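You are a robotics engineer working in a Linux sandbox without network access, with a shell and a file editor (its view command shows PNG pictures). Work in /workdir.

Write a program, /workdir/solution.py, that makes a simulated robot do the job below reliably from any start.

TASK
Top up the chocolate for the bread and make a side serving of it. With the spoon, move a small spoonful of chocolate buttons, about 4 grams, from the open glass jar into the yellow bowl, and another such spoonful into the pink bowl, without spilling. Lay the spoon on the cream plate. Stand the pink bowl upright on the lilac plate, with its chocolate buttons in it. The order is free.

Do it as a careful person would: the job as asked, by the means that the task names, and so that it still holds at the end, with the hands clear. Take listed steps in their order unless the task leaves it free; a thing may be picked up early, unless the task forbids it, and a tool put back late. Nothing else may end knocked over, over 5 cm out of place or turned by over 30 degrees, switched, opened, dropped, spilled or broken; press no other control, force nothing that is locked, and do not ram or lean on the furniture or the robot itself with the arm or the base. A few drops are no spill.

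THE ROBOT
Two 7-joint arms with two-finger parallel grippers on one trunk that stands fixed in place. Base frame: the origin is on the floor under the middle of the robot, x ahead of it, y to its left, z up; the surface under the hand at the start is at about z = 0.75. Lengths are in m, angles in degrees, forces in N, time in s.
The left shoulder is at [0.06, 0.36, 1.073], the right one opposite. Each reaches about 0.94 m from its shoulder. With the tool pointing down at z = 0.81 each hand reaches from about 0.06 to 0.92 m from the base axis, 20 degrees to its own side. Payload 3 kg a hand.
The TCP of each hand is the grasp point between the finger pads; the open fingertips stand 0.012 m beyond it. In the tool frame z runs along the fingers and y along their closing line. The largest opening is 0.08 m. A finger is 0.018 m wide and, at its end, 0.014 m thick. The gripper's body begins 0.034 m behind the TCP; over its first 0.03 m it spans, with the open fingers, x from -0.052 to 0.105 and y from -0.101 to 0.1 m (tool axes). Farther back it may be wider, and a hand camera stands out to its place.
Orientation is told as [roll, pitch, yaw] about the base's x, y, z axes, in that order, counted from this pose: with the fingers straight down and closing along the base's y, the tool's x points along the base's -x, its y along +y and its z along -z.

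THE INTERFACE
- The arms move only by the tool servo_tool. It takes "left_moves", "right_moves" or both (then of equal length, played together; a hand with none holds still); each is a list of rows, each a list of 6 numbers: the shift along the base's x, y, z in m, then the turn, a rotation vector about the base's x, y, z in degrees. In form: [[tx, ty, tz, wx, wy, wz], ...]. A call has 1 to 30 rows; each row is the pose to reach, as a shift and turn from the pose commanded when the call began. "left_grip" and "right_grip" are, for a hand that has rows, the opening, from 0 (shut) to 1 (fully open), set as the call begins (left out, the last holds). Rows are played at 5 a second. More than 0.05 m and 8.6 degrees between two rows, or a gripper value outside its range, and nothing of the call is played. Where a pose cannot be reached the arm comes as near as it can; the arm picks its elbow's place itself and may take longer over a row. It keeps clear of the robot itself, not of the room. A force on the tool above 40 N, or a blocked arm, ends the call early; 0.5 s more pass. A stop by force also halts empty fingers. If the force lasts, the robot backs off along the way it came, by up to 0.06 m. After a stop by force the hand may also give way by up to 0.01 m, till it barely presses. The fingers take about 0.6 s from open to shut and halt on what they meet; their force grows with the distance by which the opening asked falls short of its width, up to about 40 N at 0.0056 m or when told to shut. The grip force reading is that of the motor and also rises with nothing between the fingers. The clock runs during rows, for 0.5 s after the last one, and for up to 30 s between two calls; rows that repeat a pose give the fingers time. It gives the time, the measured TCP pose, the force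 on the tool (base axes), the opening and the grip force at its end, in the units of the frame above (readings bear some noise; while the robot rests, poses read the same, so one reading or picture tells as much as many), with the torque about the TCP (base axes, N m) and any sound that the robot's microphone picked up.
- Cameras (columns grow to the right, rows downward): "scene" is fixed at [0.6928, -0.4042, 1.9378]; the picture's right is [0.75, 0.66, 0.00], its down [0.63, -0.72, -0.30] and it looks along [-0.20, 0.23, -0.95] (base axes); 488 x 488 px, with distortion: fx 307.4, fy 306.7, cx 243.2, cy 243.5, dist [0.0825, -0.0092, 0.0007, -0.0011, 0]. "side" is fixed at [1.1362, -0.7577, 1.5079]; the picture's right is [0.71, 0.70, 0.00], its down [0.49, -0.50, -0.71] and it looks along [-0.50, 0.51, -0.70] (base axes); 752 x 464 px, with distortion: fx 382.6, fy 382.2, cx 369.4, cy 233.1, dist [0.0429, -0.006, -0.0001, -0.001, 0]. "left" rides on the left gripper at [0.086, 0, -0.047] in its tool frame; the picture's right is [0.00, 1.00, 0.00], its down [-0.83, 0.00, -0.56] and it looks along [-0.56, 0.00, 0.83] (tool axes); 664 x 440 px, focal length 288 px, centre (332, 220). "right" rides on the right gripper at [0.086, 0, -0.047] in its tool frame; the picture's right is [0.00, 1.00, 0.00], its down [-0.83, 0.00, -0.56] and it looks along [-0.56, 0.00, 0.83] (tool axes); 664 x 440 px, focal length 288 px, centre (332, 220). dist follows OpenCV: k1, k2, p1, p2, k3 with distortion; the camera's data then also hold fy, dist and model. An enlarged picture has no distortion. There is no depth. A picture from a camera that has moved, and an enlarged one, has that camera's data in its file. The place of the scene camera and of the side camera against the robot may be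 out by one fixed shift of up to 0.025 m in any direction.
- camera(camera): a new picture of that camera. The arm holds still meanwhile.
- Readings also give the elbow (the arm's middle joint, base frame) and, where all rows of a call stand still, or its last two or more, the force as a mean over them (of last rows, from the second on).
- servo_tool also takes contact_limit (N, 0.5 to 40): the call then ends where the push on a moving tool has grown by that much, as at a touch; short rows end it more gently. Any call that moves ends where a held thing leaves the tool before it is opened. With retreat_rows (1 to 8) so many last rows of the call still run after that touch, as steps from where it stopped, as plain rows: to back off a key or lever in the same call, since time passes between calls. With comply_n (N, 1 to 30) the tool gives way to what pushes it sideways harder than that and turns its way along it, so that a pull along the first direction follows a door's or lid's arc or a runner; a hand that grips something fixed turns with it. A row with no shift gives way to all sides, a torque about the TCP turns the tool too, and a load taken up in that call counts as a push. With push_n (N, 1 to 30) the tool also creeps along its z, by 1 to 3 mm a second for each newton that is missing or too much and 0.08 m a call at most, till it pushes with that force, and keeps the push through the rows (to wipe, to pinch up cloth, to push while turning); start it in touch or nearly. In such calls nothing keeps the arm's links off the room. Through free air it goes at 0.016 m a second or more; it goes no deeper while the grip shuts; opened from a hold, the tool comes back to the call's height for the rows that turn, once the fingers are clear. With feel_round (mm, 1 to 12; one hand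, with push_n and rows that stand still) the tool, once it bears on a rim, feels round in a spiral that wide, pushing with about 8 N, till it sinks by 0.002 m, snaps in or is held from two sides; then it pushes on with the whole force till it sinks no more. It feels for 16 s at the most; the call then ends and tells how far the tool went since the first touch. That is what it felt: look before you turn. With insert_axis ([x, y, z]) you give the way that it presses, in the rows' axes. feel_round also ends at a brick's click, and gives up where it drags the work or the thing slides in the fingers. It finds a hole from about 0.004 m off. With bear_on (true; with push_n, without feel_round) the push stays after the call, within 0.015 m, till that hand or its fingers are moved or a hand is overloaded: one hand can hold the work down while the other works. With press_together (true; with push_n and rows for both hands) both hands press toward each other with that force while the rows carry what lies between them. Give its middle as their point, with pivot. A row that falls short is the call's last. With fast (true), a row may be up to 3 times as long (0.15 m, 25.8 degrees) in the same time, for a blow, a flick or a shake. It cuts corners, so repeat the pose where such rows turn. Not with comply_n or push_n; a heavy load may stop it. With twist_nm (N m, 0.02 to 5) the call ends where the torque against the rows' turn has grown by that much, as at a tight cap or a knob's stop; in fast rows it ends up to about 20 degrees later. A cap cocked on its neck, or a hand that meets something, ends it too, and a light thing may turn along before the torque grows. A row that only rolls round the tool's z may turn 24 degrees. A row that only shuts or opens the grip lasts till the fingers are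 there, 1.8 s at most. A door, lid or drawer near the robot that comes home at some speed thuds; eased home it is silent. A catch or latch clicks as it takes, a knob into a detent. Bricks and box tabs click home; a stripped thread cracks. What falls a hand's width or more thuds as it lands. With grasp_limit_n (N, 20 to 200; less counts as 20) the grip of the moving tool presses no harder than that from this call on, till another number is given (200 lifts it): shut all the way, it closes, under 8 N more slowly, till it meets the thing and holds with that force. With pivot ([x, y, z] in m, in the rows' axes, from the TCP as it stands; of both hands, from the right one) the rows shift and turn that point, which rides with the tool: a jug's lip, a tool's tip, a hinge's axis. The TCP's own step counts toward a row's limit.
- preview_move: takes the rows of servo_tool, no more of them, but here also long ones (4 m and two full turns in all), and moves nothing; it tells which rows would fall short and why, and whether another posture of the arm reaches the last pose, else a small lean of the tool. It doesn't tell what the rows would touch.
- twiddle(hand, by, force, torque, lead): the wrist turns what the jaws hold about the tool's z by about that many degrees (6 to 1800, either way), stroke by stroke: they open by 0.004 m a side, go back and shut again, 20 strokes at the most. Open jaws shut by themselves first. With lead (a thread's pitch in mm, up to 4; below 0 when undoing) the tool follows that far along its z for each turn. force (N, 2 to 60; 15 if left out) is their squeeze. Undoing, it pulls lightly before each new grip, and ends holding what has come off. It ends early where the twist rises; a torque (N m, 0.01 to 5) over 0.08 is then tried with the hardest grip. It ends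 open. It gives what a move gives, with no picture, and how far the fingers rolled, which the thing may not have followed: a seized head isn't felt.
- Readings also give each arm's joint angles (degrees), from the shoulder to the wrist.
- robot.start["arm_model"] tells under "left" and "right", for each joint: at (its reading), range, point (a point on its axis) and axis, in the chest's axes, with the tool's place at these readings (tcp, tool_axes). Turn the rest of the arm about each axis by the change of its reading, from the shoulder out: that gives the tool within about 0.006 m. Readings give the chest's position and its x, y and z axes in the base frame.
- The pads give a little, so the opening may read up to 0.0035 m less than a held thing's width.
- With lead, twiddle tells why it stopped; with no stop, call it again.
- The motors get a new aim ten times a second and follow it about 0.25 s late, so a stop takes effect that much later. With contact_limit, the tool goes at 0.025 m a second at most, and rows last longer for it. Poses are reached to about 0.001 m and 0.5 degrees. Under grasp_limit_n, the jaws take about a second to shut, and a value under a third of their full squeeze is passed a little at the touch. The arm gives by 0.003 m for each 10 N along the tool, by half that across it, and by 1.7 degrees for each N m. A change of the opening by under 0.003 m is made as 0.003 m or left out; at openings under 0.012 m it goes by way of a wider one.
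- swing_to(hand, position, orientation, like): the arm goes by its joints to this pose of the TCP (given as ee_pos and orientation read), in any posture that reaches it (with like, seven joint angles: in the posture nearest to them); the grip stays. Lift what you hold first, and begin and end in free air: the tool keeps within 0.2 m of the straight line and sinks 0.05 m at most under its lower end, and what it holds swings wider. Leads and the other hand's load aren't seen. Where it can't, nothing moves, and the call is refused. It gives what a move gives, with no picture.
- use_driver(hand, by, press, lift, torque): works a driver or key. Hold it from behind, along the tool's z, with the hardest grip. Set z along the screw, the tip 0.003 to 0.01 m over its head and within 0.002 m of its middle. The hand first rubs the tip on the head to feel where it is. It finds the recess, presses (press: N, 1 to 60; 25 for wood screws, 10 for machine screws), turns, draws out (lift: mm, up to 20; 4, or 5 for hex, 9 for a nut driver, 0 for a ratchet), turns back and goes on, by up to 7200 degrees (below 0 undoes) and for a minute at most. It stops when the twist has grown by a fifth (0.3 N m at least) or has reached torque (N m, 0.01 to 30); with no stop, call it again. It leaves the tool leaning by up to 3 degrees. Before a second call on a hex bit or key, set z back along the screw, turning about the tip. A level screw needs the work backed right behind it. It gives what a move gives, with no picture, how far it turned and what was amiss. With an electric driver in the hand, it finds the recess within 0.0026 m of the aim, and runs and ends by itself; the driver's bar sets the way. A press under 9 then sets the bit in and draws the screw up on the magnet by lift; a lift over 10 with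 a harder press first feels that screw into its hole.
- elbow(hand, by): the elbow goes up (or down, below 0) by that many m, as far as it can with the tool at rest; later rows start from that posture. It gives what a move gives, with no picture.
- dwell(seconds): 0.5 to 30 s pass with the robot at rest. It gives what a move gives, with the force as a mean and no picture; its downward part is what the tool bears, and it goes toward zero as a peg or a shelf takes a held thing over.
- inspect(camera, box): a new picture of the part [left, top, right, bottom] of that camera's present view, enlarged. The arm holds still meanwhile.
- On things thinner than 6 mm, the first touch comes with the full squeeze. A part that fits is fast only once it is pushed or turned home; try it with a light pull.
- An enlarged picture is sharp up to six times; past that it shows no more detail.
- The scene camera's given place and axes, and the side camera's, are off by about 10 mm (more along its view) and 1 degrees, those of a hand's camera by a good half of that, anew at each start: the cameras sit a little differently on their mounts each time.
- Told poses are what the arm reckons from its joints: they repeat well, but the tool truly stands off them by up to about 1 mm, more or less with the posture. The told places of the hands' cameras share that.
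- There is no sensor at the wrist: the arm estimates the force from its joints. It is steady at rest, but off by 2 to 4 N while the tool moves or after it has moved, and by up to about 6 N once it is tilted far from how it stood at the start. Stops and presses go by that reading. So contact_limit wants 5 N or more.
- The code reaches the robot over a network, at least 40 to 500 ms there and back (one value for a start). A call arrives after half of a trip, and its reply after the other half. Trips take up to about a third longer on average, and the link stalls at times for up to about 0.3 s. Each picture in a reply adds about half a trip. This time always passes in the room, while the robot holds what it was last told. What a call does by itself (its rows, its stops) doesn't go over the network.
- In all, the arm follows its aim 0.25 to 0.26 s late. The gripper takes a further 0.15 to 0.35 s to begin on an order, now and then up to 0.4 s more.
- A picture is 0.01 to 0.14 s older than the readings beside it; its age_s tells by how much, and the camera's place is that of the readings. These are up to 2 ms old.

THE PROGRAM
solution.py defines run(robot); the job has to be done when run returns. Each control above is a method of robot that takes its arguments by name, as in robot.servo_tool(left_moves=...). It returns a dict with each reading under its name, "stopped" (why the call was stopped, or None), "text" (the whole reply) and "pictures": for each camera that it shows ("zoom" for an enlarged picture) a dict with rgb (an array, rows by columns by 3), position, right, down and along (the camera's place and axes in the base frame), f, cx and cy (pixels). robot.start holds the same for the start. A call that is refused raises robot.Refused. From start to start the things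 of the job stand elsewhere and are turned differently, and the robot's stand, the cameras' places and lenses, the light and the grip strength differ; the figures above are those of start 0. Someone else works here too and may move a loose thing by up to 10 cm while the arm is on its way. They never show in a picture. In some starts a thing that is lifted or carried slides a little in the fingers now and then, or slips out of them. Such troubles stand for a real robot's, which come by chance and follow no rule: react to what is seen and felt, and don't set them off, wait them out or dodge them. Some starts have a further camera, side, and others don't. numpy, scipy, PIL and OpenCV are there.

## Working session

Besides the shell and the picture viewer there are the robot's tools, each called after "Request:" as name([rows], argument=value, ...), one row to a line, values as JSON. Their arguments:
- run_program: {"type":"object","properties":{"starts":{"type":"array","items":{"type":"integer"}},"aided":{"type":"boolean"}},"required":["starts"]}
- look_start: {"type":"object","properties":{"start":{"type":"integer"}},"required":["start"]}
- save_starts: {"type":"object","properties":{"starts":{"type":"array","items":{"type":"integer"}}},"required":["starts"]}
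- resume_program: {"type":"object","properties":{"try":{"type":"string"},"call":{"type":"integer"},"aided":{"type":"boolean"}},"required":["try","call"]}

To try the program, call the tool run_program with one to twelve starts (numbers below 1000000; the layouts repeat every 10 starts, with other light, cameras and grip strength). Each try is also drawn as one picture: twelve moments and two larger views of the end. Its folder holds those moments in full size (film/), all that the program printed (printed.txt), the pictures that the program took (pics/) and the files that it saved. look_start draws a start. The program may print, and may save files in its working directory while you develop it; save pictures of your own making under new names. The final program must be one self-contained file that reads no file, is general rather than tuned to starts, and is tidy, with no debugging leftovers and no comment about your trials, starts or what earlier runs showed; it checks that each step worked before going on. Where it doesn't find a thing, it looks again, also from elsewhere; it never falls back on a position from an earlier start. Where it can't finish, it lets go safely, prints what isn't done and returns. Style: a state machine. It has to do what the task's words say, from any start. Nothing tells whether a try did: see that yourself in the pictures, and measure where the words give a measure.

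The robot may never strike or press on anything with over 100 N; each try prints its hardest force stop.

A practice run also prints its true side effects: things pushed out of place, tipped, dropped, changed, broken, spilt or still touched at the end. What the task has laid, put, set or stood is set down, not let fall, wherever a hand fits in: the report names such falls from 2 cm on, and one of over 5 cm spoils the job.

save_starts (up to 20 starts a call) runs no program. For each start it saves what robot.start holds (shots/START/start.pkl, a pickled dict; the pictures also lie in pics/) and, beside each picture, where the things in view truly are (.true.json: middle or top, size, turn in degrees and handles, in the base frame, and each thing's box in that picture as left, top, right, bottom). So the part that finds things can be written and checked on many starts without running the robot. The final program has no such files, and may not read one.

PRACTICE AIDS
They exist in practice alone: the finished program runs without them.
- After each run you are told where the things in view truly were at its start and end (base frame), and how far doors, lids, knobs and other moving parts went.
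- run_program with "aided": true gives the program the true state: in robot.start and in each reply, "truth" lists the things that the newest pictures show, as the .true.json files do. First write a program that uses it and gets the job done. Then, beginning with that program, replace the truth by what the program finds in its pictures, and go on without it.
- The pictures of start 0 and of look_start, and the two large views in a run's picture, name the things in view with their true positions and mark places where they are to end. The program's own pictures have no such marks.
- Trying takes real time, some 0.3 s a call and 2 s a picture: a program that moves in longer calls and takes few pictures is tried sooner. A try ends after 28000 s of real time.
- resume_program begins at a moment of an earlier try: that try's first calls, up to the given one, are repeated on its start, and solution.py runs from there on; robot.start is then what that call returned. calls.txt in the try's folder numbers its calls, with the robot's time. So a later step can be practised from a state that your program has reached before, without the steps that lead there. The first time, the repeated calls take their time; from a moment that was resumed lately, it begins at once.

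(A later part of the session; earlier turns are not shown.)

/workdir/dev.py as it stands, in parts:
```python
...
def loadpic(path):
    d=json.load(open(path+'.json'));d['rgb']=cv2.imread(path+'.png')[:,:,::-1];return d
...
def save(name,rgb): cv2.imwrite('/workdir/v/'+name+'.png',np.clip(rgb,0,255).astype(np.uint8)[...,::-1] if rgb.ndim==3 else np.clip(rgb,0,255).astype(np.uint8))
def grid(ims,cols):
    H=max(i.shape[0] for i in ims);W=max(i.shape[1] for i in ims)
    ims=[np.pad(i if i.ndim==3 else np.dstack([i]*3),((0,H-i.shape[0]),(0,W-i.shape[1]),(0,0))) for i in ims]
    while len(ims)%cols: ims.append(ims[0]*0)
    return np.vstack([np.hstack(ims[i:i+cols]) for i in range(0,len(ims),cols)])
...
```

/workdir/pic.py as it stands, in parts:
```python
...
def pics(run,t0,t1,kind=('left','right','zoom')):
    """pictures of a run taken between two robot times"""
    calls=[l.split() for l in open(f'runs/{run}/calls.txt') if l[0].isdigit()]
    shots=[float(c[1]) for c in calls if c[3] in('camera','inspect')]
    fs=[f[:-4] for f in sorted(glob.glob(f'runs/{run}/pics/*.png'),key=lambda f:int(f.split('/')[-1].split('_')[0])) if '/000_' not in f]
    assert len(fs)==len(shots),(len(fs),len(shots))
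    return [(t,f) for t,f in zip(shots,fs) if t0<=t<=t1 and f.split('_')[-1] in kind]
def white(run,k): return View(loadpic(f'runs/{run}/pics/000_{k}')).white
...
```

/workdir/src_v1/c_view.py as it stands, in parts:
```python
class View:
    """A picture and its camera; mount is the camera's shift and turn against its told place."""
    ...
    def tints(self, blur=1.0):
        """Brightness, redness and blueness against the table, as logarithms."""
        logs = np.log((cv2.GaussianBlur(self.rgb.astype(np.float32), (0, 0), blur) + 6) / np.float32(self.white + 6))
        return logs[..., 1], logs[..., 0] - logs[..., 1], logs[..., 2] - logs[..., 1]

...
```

```bash
cd /workdir && cat exp/common.py exp/full.py lg.sh pic.py cnt.py t4.py t5.py sub.py dev.py fake.py; ls runs runs/014* | head -80; nproc
```

```text
import pickle
np.set_printoptions(precision=4,suppress=True,linewidth=160)
NM={'jar':'jar','yellow':'yellow bowl','pink':'pink bowl','cream':'cream plate','lilac':'lilac plate'}
def things(tr):
    T={}
    for t in tr:
        n=t['name']
        if n=='plate': n='lilac' if 'cream' in T else 'cream'
        n={'glass jar':'jar','yellow bowl':'yellow','pink bowl':'pink'}.get(n,n)
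        if 'chip' not in n: T.setdefault(n,t)
    return T
def pack(v):
    d=dict(v.__dict__);d['rgb']=cv2.imencode('.png',d['rgb'])[1];d['clear']=cv2.imencode('.png',d['clear'])[1];return d
LOG=open('log.txt','w')
def log(*a): print(*a,file=LOG,flush=True)
def guarded(f):
    def run(robot):
        import traceback
        try: f(robot)
        except Exception: log(traceback.format_exc());print('EXC')
    return run
import time, traceback
DATA=[]
def clock(j): return round(j.rig.reading['clock'])
def wrapstate(name):
    f=getattr(Job,name)
    def g(self,*a):
        t=time.process_time()
        try: r=f(self,*a)
        except Exception as e:
            log(clock(self),name,'!!',repr(e));raise
        sp=self.spoon
        log(clock(self),name,'->',getattr(r,'__name__',r),'cpu',round(time.process_time()-t,1),*([self.on_spoon,self.served,'slip',np.round(np.array(sp.slippage())*[1000,1,1],1),'d',round(self.depth,4),sp.arm.gap] if name=='inspect' else [(sp.arm.side,tuple(sp.grasp))] if name=='fetch_spoon' and sp.arm else []))
        return r
    g.__name__=name;setattr(Job,name,g)
for n in 'survey fetch_spoon shift_spoon inspect scoop pour empty_spoon lay_spoon fetch_bowl stand_bowl check recover'.split(): wrapstate(n)
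_fb=find_buttons
def find_buttons(views,spoon):
    r=_fb(views,spoon);DATA.append(dict(views=[pack(v) for v in views],fit=spoon,par=len(r)));pickle.dump(DATA,open('data.pkl','wb'));return r
_hm=has_moved;HM=[]
def has_moved(view,name,centre):
    places,scores,seen=round_scores(view,name,centre[2],centre-.04,centre+.04);near=np.linalg.norm(places-centre,axis=1)<.012
    r=_hm(view,name,centre);log('   moved?',name,r,'best %.2f here %.2f seen %.2f'%(scores.max(),scores[near].max(),seen[near].mean()));return r
_fs=fit_spoon
def fit_spoon(views,*a):
    r=_fs(views,*a);log('   fit',len(views),round(r[1],2));return r
@guarded
def run(robot):
    job=Job(robot);job.run();log('ring',getattr(job,'ring',None),{k:v.round(3).tolist() for k,v in job.room.things.items()},job.room.spoon[:3,3] if job.room.spoon is not None else None)
    ims=[]
    for n in ('yellow bowl','pink bowl','cream plate'):
        c=job.room.things[n];arm=job.finder.go_and_see(c+UP*.03,.24);ims.append(arm.look(c+UP*.01,.06 if 'bowl' in n else .1).rgb)
    cv2.imwrite('end.png',np.hstack(ims)[...,::-1]);job.rig.left.park();job.rig.right.park()
#!/bin/bash
# compact log
for d in "$@"; do echo "== $d"; awk '/^   /{sub(/^ +/,""); gsub(/moved\? /,""); gsub(/ bowl| plate|best |here |seen /," "); gsub(/ +/," "); acc=acc" |"$0; next} {print $0 acc; acc=""}' runs/$d/log.txt | sed 's/ bowl//g; s/cpu [0-9]\.[0-9]//; s/[{}'"'"']//g; s/  */ /g' | awk '!(/recover|!!/ && seen[$2 $3 $4 $5 $6 $7]++>1)'; done
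from dev import *
def pics(run,t0,t1,kind=('left','right','zoom')):
    """pictures of a run taken between two robot times"""
    calls=[l.split() for l in open(f'runs/{run}/calls.txt') if l[0].isdigit()]
    shots=[float(c[1]) for c in calls if c[3] in('camera','inspect')]
    fs=[f[:-4] for f in sorted(glob.glob(f'runs/{run}/pics/*.png'),key=lambda f:int(f.split('/')[-1].split('_')[0])) if '/000_' not in f]
    assert len(fs)==len(shots),(len(fs),len(shots))
    return [(t,f) for t,f in zip(shots,fs) if t0<=t<=t1 and f.split('_')[-1] in kind]
def white(run,k): return View(loadpic(f'runs/{run}/pics/000_{k}')).white
if __name__=='__main__':
    run,t0,t1=sys.argv[1],float(sys.argv[2]),float(sys.argv[3]);sc=float(sys.argv[4]) if len(sys.argv)>4 else .6
    ims=[]
    for t,f in pics(run,t0,t1):
        im=cv2.resize(cv2.imread(f+'.png')[...,::-1],None,fx=sc,fy=sc,interpolation=cv2.INTER_AREA);cv2.putText(im,f'{t} '+f.split('/')[-1],(4,16),0,.5,(255,255,0),1);ims.append(im)
    save('a',grid(ims,int(2.6/sc)))
from dev import *
def sets(pats):
    out=[]
    for pat in pats:
      for f in sorted(glob.glob(f'runs/{pat}/data.pkl')):
        for i,d in enumerate(pickle.load(open(f,'rb'))):
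            out.append((f.split('/')[1].replace('_start','/')+f'/{i}',[unpack(v) for v in d['views'] if v],d['fit'],d.get('par')))
    return out
def topdown(w,F,img=None,z=.009,cell=.00025):
    P=level_grid([.03,-.024],[.10,.024],cell,z);return w.sample(w.relative() if img is None else img,place(F,P))[0]
def show(rel): return np.clip(rel,0,1)**.6*255
from cnt import *
import sys
S=[s for s in sets(sys.argv[2:]) if s[3]]
ims=[]
for i,(n,V,F,par) in enumerate(S):
    row=[np.ascontiguousarray(show(topdown(w,F,cell=.00025)))[30:] for w in V]
    cv2.putText(row[0],n[4:]+':'+str(par),(2,16),0,.55,(255,0,0),2)
    while len(row)<3: row.append(row[0]*0)
    ims+=row[:3]
save(sys.argv[1],grid(ims,9))
from cnt import *
import time
LAB={'010/27':[0,4,5,3,6,5,1],'011/21':[0,4,4,0,1,0,0,3,0,0,1,1,1,1,1],'011/28':[0,2,2]}
S=sets(['010*27','011*21','011*28']);ims=[]
for n,V,F,par in S:
    lab=LAB[n.rsplit('/',1)[0]][int(n.rsplit('/',1)[1])]
    if len(V)==5: V=V[1:4]
    t=time.time();R=list(count_buttons(V,F))
    print(n,lab,[float(g.min()) for p,g in R],round(time.time()-t,1))
    if lab>2: ims+=[topdown(w,F,np.dstack([chocolate(w)]*3)*255,cell=.0004) for w in V]
save('a',grid(ims,12))
def sub(path, old, new, count=1):
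    path={'A':'a_head','B':'b_kin','C':'c_view','E':'e_round','F':'f_spoon','G':'g_arm','H':'h_count','I':'i_find','K':'k_spoonwork','M':'m_bowl','P':'p_job'}.get(path) and '/workdir/src/'+{'A':'a_head','B':'b_kin','C':'c_view','E':'e_round','F':'f_spoon','G':'g_arm','H':'h_count','I':'i_find','K':'k_spoonwork','M':'m_bowl','P':'p_job'}[path]+'.py' or path
    s=open(path).read(); assert s.count(old)>=1, (path, old); open(path,'w').write(s.replace(old,new,count))
import glob,json,pickle,sys
src=''.join(open(f).read() for f in sorted(glob.glob('/workdir/src/[a-y]_*.py')))
exec(compile(src,'allsrc','exec'))
def loadpic(path):
    d=json.load(open(path+'.json'));d['rgb']=cv2.imread(path+'.png')[:,:,::-1];return d
def start(s): return pickle.load(open(f'/workdir/shots/{s}/start.pkl','rb'))
def truth(s):
    T={}
    for t in json.load(open(f'/workdir/shots/{s}/pics/000_scene.true.json'))['things']:
        n=t['name']
        if n=='plate': n='lilac' if 'cream' in T else 'cream'
        n={'glass jar':'jar','yellow bowl':'yellow','pink bowl':'pink'}.get(n,n)
        if 'chip' not in n: T.setdefault(n,t)
    return T
def save(name,rgb): cv2.imwrite('/workdir/v/'+name+'.png',np.clip(rgb,0,255).astype(np.uint8)[...,::-1] if rgb.ndim==3 else np.clip(rgb,0,255).astype(np.uint8))
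def grid(ims,cols):
    H=max(i.shape[0] for i in ims);W=max(i.shape[1] for i in ims)
    ims=[np.pad(i if i.ndim==3 else np.dstack([i]*3),((0,H-i.shape[0]),(0,W-i.shape[1]),(0,0))) for i in ims]
    while len(ims)%cols: ims.append(ims[0]*0)
    return np.vstack([np.hstack(ims[i:i+cols]) for i in range(0,len(ims),cols)])
np.set_printoptions(precision=4,suppress=True,linewidth=160)
NM={'jar':'jar','yellow':'yellow bowl','pink':'pink bowl','cream':'cream plate','lilac':'lilac plate'}
def handview(p,mount=None,white=None,gap=.08,pad=.006):
    w=View(p,mount,white);R=w.told_axes@CAMERA_AXES.T;T=pose(w.told_at-R@CAMERA_AT,R)
    for s in(1,-1):
        w.hide(place(T,box_corners([-.011-pad,s*(gap/2-pad),-.01],[.011+pad,s*(gap/2+.016+pad),.012+pad])))
        w.hide(place(T,box_corners([-.011-pad,s*(gap/2-pad),-.036],[.011+pad,s*(gap/2+.027+pad),-.005])))
    return w
def draw_spoon(w,F,col=(0,255,0)):
    im=w.rgb.copy()
    for u in w.project(place(F,OUTLINE)): cv2.circle(im,tuple(np.round(u*16).astype(int)),12,col,-1,cv2.LINE_AA,4)
    return im
def unpack(d):
    v=View.__new__(View);v.__dict__.update(d);v.rgb=cv2.imdecode(d['rgb'],1);v.clear=cv2.imdecode(d['clear'],0);return v
# kinematic stand-in for planning tests
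from dev import *
class Fake:
    class Refused(Exception): pass
    def __init__(s,n=0):
        s.start=start(n);s.ch={k:Chain(s.start['arm_model'][k],np.array(s.start['chest position'])) for k in('left','right')}
        s.q={k:np.array(s.start[k+'_joint angles'],float) for k in s.ch};s.gap={k:.08 for k in s.ch};s.start.update(s.read());s.n=0
    def read(s):
        o={'stopped':None}
        for k in s.ch:
            T=s.ch[k].forward(s.q[k])[0]
            o.update({k+'_ee_pos':T[:3,3],k+'_orientation':Rotation.from_matrix(T[:3,:3]@TOOL_DOWN).as_euler('xyz',degrees=True),k+'_joint angles':s.q[k],k+'_finger_gap':s.gap[k]})
        return o
    def servo_tool(s,**o):
        s.n+=1
        for k in s.ch:
            if k+'_moves' in o:
                T=s.ch[k].forward(s.q[k])[0]
                if k+'_grip' in o: s.gap[k]=max(.0095,o[k+'_grip']*.08)
                for r in o[k+'_moves']:
                    q=s.ch[k].solve(pose(T[:3,3]+r[:3],Rotation.from_rotvec(r[3:],degrees=True).as_matrix()@T[:3,:3]),s.q[k])
                    if q is not None: s.q[k]=q
        return s.read()
    def swing_to(s,hand,position,orientation,like):
        s.n+=1;s.q[hand]=s.ch[hand].solve(pose(position,Rotation.from_euler('xyz',orientation,degrees=True).as_matrix()@TOOL_DOWN),like);return s.read()
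def rig_for(n):
    rig=Rig(Fake(n));T=truth(n)
    for k,N in NM.items(): rig.room.things[N]=np.array([*T[k]['centre'][:2],.75])
    return rig,pose([*T['spoon']['centre'][:2],.75],turn('z',T['spoon']['yaw']))
runs:
002_start0
003_start0
004_start7
005_start2
006_start2
007_start10
007_start11
007_start12
007_start13
007_start14
007_start15
007_start16
007_start17
007_start18
007_start19
008_start0
008_start1
008_start2
008_start3
008_start5
008_start9
009_start20
009_start27
010_start20
010_start27
011_start21
011_start24
011_start26
011_start28
012_start0
012_start21
012_start27
012_start31
012_start47
013_start7
014_start0
014_start1
014_start4
014_start5
015_start5
016_start1

runs/014_start0:
calls.txt
data.pkl
end.png
film
film.png
log.txt
pics
printed.txt
solution.py

runs/014_start1:
calls.txt
data.pkl
end.png
film
film.png
log.txt
pics
printed.txt
solution.py

runs/014_start4:
calls.txt
data.pkl
end.png
film
film.png
log.txt
pics
printed.txt
solution.py

runs/014_start5:
calls.txt
data.pkl
end.png
2
```

```bash
cd /workdir && cat t9.py; ./lg.sh 014_start4 014_start0 | tail -60; cat runs/014_start4/printed.txt | head -30
```

```text
from pic import *
ims=[]
for run,t0,t1 in(('014_start4',612,627.5),('014_start0',545,567.5),('014_start5',985,1000.5)):
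    P=pics(run,t0,t1);print(P)
    for t,f in P[-4:]:
        w=View(loadpic(f),None,white(run,'right'));im=w.rgb.copy();m=colour_mask(w,'lilac plate');im[m&(np.indices(m.shape).sum(0)%4==0)]=(255,255,0)
        ims.append(cv2.resize(im,None,fx=.6,fy=.6,interpolation=cv2.INTER_AREA))
    while len(ims)%4: ims.append(ims[0]*0)
save('a',grid(ims,4))
== 014_start4
67 survey -> choose 
90 fetch_spoon !! Trouble(the spoon is not in the fingers) |fit 1 0.36 |fit 1 0.34 |fit 1 0.27 |fit 1 0.28
104 recover -> choose 
133 fetch_spoon -> choose (left, (-0.035, 0)) |fit 1 -0.0 |fit 1 0.23 |fit 1 0.24 |fit 1 0.24
156 inspect -> shift_spoon 0 yellow: 0, pink: 0 slip [-1.6 3.7 0.3] d 0.0145 0.009 |fit 3 0.35
180 shift_spoon -> choose 
205 fetch_spoon -> choose (left, (-0.035, 0)) |fit 1 0.23 |fit 1 0.23 |fit 1 0.32 |fit 1 0.32
227 inspect -> scoop 0 yellow: 0, pink: 0 slip [-0.6 -0.8 -0.1] d 0.0145 0.0096 |fit 3 0.44
252 scoop -> inspect 
272 inspect -> scoop 9 yellow: 0, pink: 0 slip [-0.2 -1.6 4.2] d 0.0145 0.0096 |fit 3 0.52
299 scoop -> inspect 
318 inspect -> pour 5 yellow: 0, pink: 0 slip [-0.5 -1.1 8.3] d 0.0166 0.0096 |fit 3 0.47
345 pour -> inspect |yellow False 0.78 0.78 1.00 |yellow False 0.58 0.58 1.00
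367 inspect -> scoop 0 yellow: 5, pink: 0 slip [-0.7 -0.6 9. ] d 0.0166 0.0093 |fit 3 0.44
391 scoop -> inspect |jar False 1.00 1.00 1.00
410 inspect -> scoop 4 yellow: 5, pink: 0 slip [-0.6 -0.3 11.6] d 0.0166 0.0096 |fit 3 0.47
436 scoop -> inspect |jar False 0.98 0.97 1.00
455 inspect -> scoop 7 yellow: 5, pink: 0 slip [-0.4 -0.6 13. ] d 0.0157 0.0096 |fit 3 0.5
481 scoop -> inspect |jar False 0.96 0.95 1.00
500 inspect -> pour 5 yellow: 5, pink: 0 slip [-0.7 -0. 15.3] d 0.0166 0.0096 |fit 3 0.49
526 pour -> inspect |pink False 0.86 0.86 1.00 |pink False 0.55 0.55 1.00
546 inspect -> lay_spoon 0 yellow: 5, pink: 5 slip [-0.9 0.2 16.5] d 0.0166 0.0093 |fit 3 0.42
582 lay_spoon -> choose |cream False 0.54 0.54 0.43 |cream False 0.15 0.15 0.15 |fit 1 0.2 |fit 1 0.28 |fit 1 0.19 |fit 1 0.28
607 fetch_bowl -> choose |pink False 0.96 0.96 1.00 |pink False 0.78 0.77 0.83
627 stand_bowl -> choose |lilac False 0.81 0.81 0.73 |lilac True 0.16 0.13 0.37
627 stand_bowl !! Trouble(there is no free way for the pink)
632 recover -> choose 
632 stand_bowl !! Trouble(there is no free way for the pink)
ring None jar: [0.667, 0.27, 0.75], yellow: [0.636, -0.08, 0.75], cream plate: [0.506, -0.297, 0.75], lilac plate: [0.783, -0.357, 0.75], pink: [0.808, -0.288, 0.75] [ 0.4839 -0.2916 0.7635]
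== 014_start0
64 survey -> choose 
88 fetch_spoon -> choose (left, (-0.035, 0)) |fit 1 0.35 |fit 1 0.35 |fit 1 0.32 |fit 1 0.32
110 inspect -> scoop 0 yellow: 0, pink: 0 slip [ 1. -0.8 -1.1] d 0.0145 0.0095 |fit 3 0.4
131 scoop -> inspect 
152 inspect -> scoop 7 yellow: 0, pink: 0 slip [ 1.2 -2.8 2.4] d 0.0145 0.0095 |fit 3 0.45
179 scoop -> inspect 
198 inspect -> scoop 3 yellow: 0, pink: 0 slip [ 0.4 -1.4 9.3] d 0.0154 0.0095 |fit 3 0.42
220 scoop -> inspect 
239 inspect -> pour 6 yellow: 0, pink: 0 slip [ 0.5 -1.4 13. ] d 0.0139 0.0095 |fit 3 0.42
266 pour -> inspect |yellow False 0.69 0.69 1.00 |yellow False 0.58 0.58 1.00
285 inspect -> scoop 0 yellow: 6, pink: 0 slip [ 0.1 -1.4 13.3] d 0.0139 0.0094 |fit 3 0.4
309 scoop -> inspect |jar False 0.99 0.98 1.00
333 inspect -> scoop 4 yellow: 6, pink: 0 slip [ 0.2 -1.6 14. ] d 0.0139 0.0095 |fit 3 0.45
360 scoop -> inspect |jar False 0.96 0.96 1.00
383 inspect -> scoop 4 yellow: 6, pink: 0 slip [ 0.1 -1. 16.8] d 0.013 0.0095 |fit 3 0.42
409 scoop -> inspect |jar False 0.94 0.93 1.00
431 inspect -> pour 6 yellow: 6, pink: 0 slip [ 0.1 -0.9 18.5] d 0.0121 0.0095 |fit 3 0.43
458 pour -> inspect |pink False 0.90 0.90 1.00 |pink False 0.60 0.60 1.00
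479 inspect -> lay_spoon 0 yellow: 6, pink: 6 slip [-0.2 -0.8 19. ] d 0.0121 0.0094 |fit 3 0.4
512 lay_spoon -> choose |cream False 0.75 0.75 0.45 |cream False 0.17 0.17 0.16 |fit 1 0.24 |fit 1 0.31 |fit 1 0.24 |fit 1 0.31
535 fetch_bowl -> choose |pink False 0.96 0.96 1.00 |pink False 0.81 0.81 0.81
567 stand_bowl -> choose |lilac False 0.69 0.69 0.43 |lilac False 0.51 0.51 0.32
593 fetch_bowl !! Trouble(the lilac plate is not to be seen)
599 recover -> choose 
625 fetch_bowl !! Trouble(the lilac plate is not to be seen)
630 recover -> choose 
ring 0.4444444444444444 jar: [0.648, 0.355, 0.75], yellow: [0.663, -0.09, 0.75], cream plate: [0.454, -0.376, 0.75], lilac plate: [0.89, -0.425, 0.75], pink: [0.887, -0.421, 0.76] [ 0.4371 -0.3605 0.7635]
fetch_spoon: the spoon is not in the fingers
stand_bowl: there is no free way for the pink bowl
stand_bowl: there is no free way for the pink bowl
stand_bowl: there is no free way for the pink bowl
stand_bowl: there is no free way for the pink bowl
stand_bowl: there is no free way for the pink bowl
stand_bowl: there is no free way for the pink bowl
stand_bowl: there is no free way for the pink bowl
stand_bowl: there is no free way for the pink bowl
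stand_bowl: there is no free way for the pink bowl
stand_bowl: there is no free way for the pink bowl
stand_bowl: there is no free way for the pink bowl
stand_bowl: there is no free way for the pink bowl
stand_bowl: there is no free way for the pink bowl
stand_bowl: there is no free way for the pink bowl
Done: the yellow bowl got about 3.5 g
Done: the pink bowl got about 3.5 g
Done: laying the spoon on the cream plate
Not done: standing the pink bowl on the lilac plate
```

```bash
cd /workdir && cat > t10.py <<'E'
from pic import *
ims=[]
for run,t0,t1 in(('014_start4',612,627.5),('014_start0',545,567.5),('014_start5',985,1000.5)):
    P=pics(run,t0,t1)
    for t,f in P[-3:]:
        w=View(loadpic(f),None,white(run,'right'));b,r,bl=w.tints()
        T=np.dstack([np.clip(128+r*300,0,255),np.clip(255+b*100,0,255),np.clip(128+bl*300,0,255)])
        ims+=[cv2.resize(x.astype(np.uint8),None,fx=.45,fy=.45,interpolation=cv2.INTER_AREA) for x in (w.rgb,T)]
        m=(bl>.08)&(r<.3)
        print(run,t,w.white,[ (lo,int(k.sum()),np.round([np.percentile(x[k],[5,50,95]) for x in (r,bl)],2).tolist()) for lo in(-2.2,-1.8,-1.4,-1.0,-.6) for k in [m&(b>lo)&(b<lo+.4)] if k.sum()>300])
save('a',grid(ims,6))
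E
OMP_NUM_THREADS=1 python3 t10.py
```

```text
014_start4 618.8 [163. 194. 221.] [(-1.4, 572, [[-0.12, 0.17, 0.2], [0.1, 0.18, 0.24]]), (-1.0, 13211, [[0.1, 0.15, 0.19], [0.15, 0.25, 0.27]]), (-0.6, 29597, [[0.12, 0.14, 0.15], [0.22, 0.24, 0.26]])]
014_start4 621.5 [148. 176. 200.] [(-1.8, 2484, [[0.15, 0.27, 0.29], [0.13, 0.15, 0.23]]), (-1.4, 27825, [[0.14, 0.22, 0.27], [0.13, 0.18, 0.25]]), (-1.0, 13395, [[0.11, 0.17, 0.26], [0.13, 0.24, 0.28]]), (-0.6, 3929, [[0.05, 0.12, 0.15], [0.16, 0.27, 0.28]])]
014_start4 627.0 [145. 173. 198.] [(-1.0, 3625, [[0.09, 0.19, 0.21], [0.11, 0.18, 0.26]]), (-0.6, 40996, [[0.09, 0.12, 0.15], [0.2, 0.23, 0.24]])]
014_start0 546.5 [110. 135. 153.] [(-1.8, 619, [[-0.03, -0.01, 0.09], [0.08, 0.1, 0.15]]), (-1.4, 4015, [[-0.02, 0.16, 0.22], [0.09, 0.21, 0.29]]), (-1.0, 11571, [[0.08, 0.16, 0.26], [0.12, 0.26, 0.31]]), (-0.6, 22332, [[-0.03, 0.12, 0.22], [0.09, 0.3, 0.32]])]
014_start0 564.7 [123. 152. 174.] [(-2.2, 2081, [[-0.25, -0.12, -0.05], [0.08, 0.11, 0.2]]), (-1.8, 1551, [[-0.25, -0.15, -0.04], [0.08, 0.14, 0.19]]), (-1.4, 1415, [[-0.2, -0.13, 0.25], [0.09, 0.15, 0.26]]), (-1.0, 1841, [[-0.14, -0.08, 0.25], [0.08, 0.13, 0.29]]), (-0.6, 2985, [[-0.13, -0.1, 0.12], [0.08, 0.11, 0.15]])]
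014_start0 566.7 [134. 164. 187.] [(-2.2, 2085, [[-0.27, -0.12, -0.06], [0.08, 0.11, 0.19]]), (-1.8, 1705, [[-0.26, -0.14, -0.03], [0.08, 0.13, 0.2]]), (-1.4, 1587, [[-0.21, -0.14, 0.25], [0.09, 0.14, 0.24]]), (-1.0, 1843, [[-0.15, -0.09, 0.24], [0.08, 0.13, 0.27]]), (-0.6, 4007, [[-0.13, -0.1, 0.07], [0.08, 0.1, 0.14]])]
014_start5 998.4 [155. 182. 203.] [(-2.2, 832, [[-0.15, -0.06, -0.01], [0.08, 0.11, 0.17]]), (-1.8, 2382, [[-0.16, -0.03, -0.0], [0.08, 0.1, 0.17]]), (-1.4, 1028, [[-0.17, -0.08, 0.26], [0.08, 0.09, 0.25]]), (-1.0, 890, [[-0.15, 0.14, 0.27], [0.09, 0.13, 0.26]]), (-0.6, 1094, [[-0.12, 0.04, 0.27], [0.08, 0.1, 0.21]])]
014_start5 999.8 [150. 177. 197.] [(-2.2, 1164, [[-0.18, -0.08, -0.02], [0.08, 0.11, 0.15]]), (-1.8, 2829, [[-0.16, -0.03, 0.0], [0.08, 0.09, 0.14]]), (-1.4, 1850, [[-0.16, -0.07, 0.26], [0.08, 0.09, 0.25]]), (-1.0, 1261, [[-0.15, 0.1, 0.27], [0.09, 0.12, 0.26]]), (-0.6, 1309, [[-0.14, -0.1, 0.11], [0.08, 0.1, 0.18]])]
```

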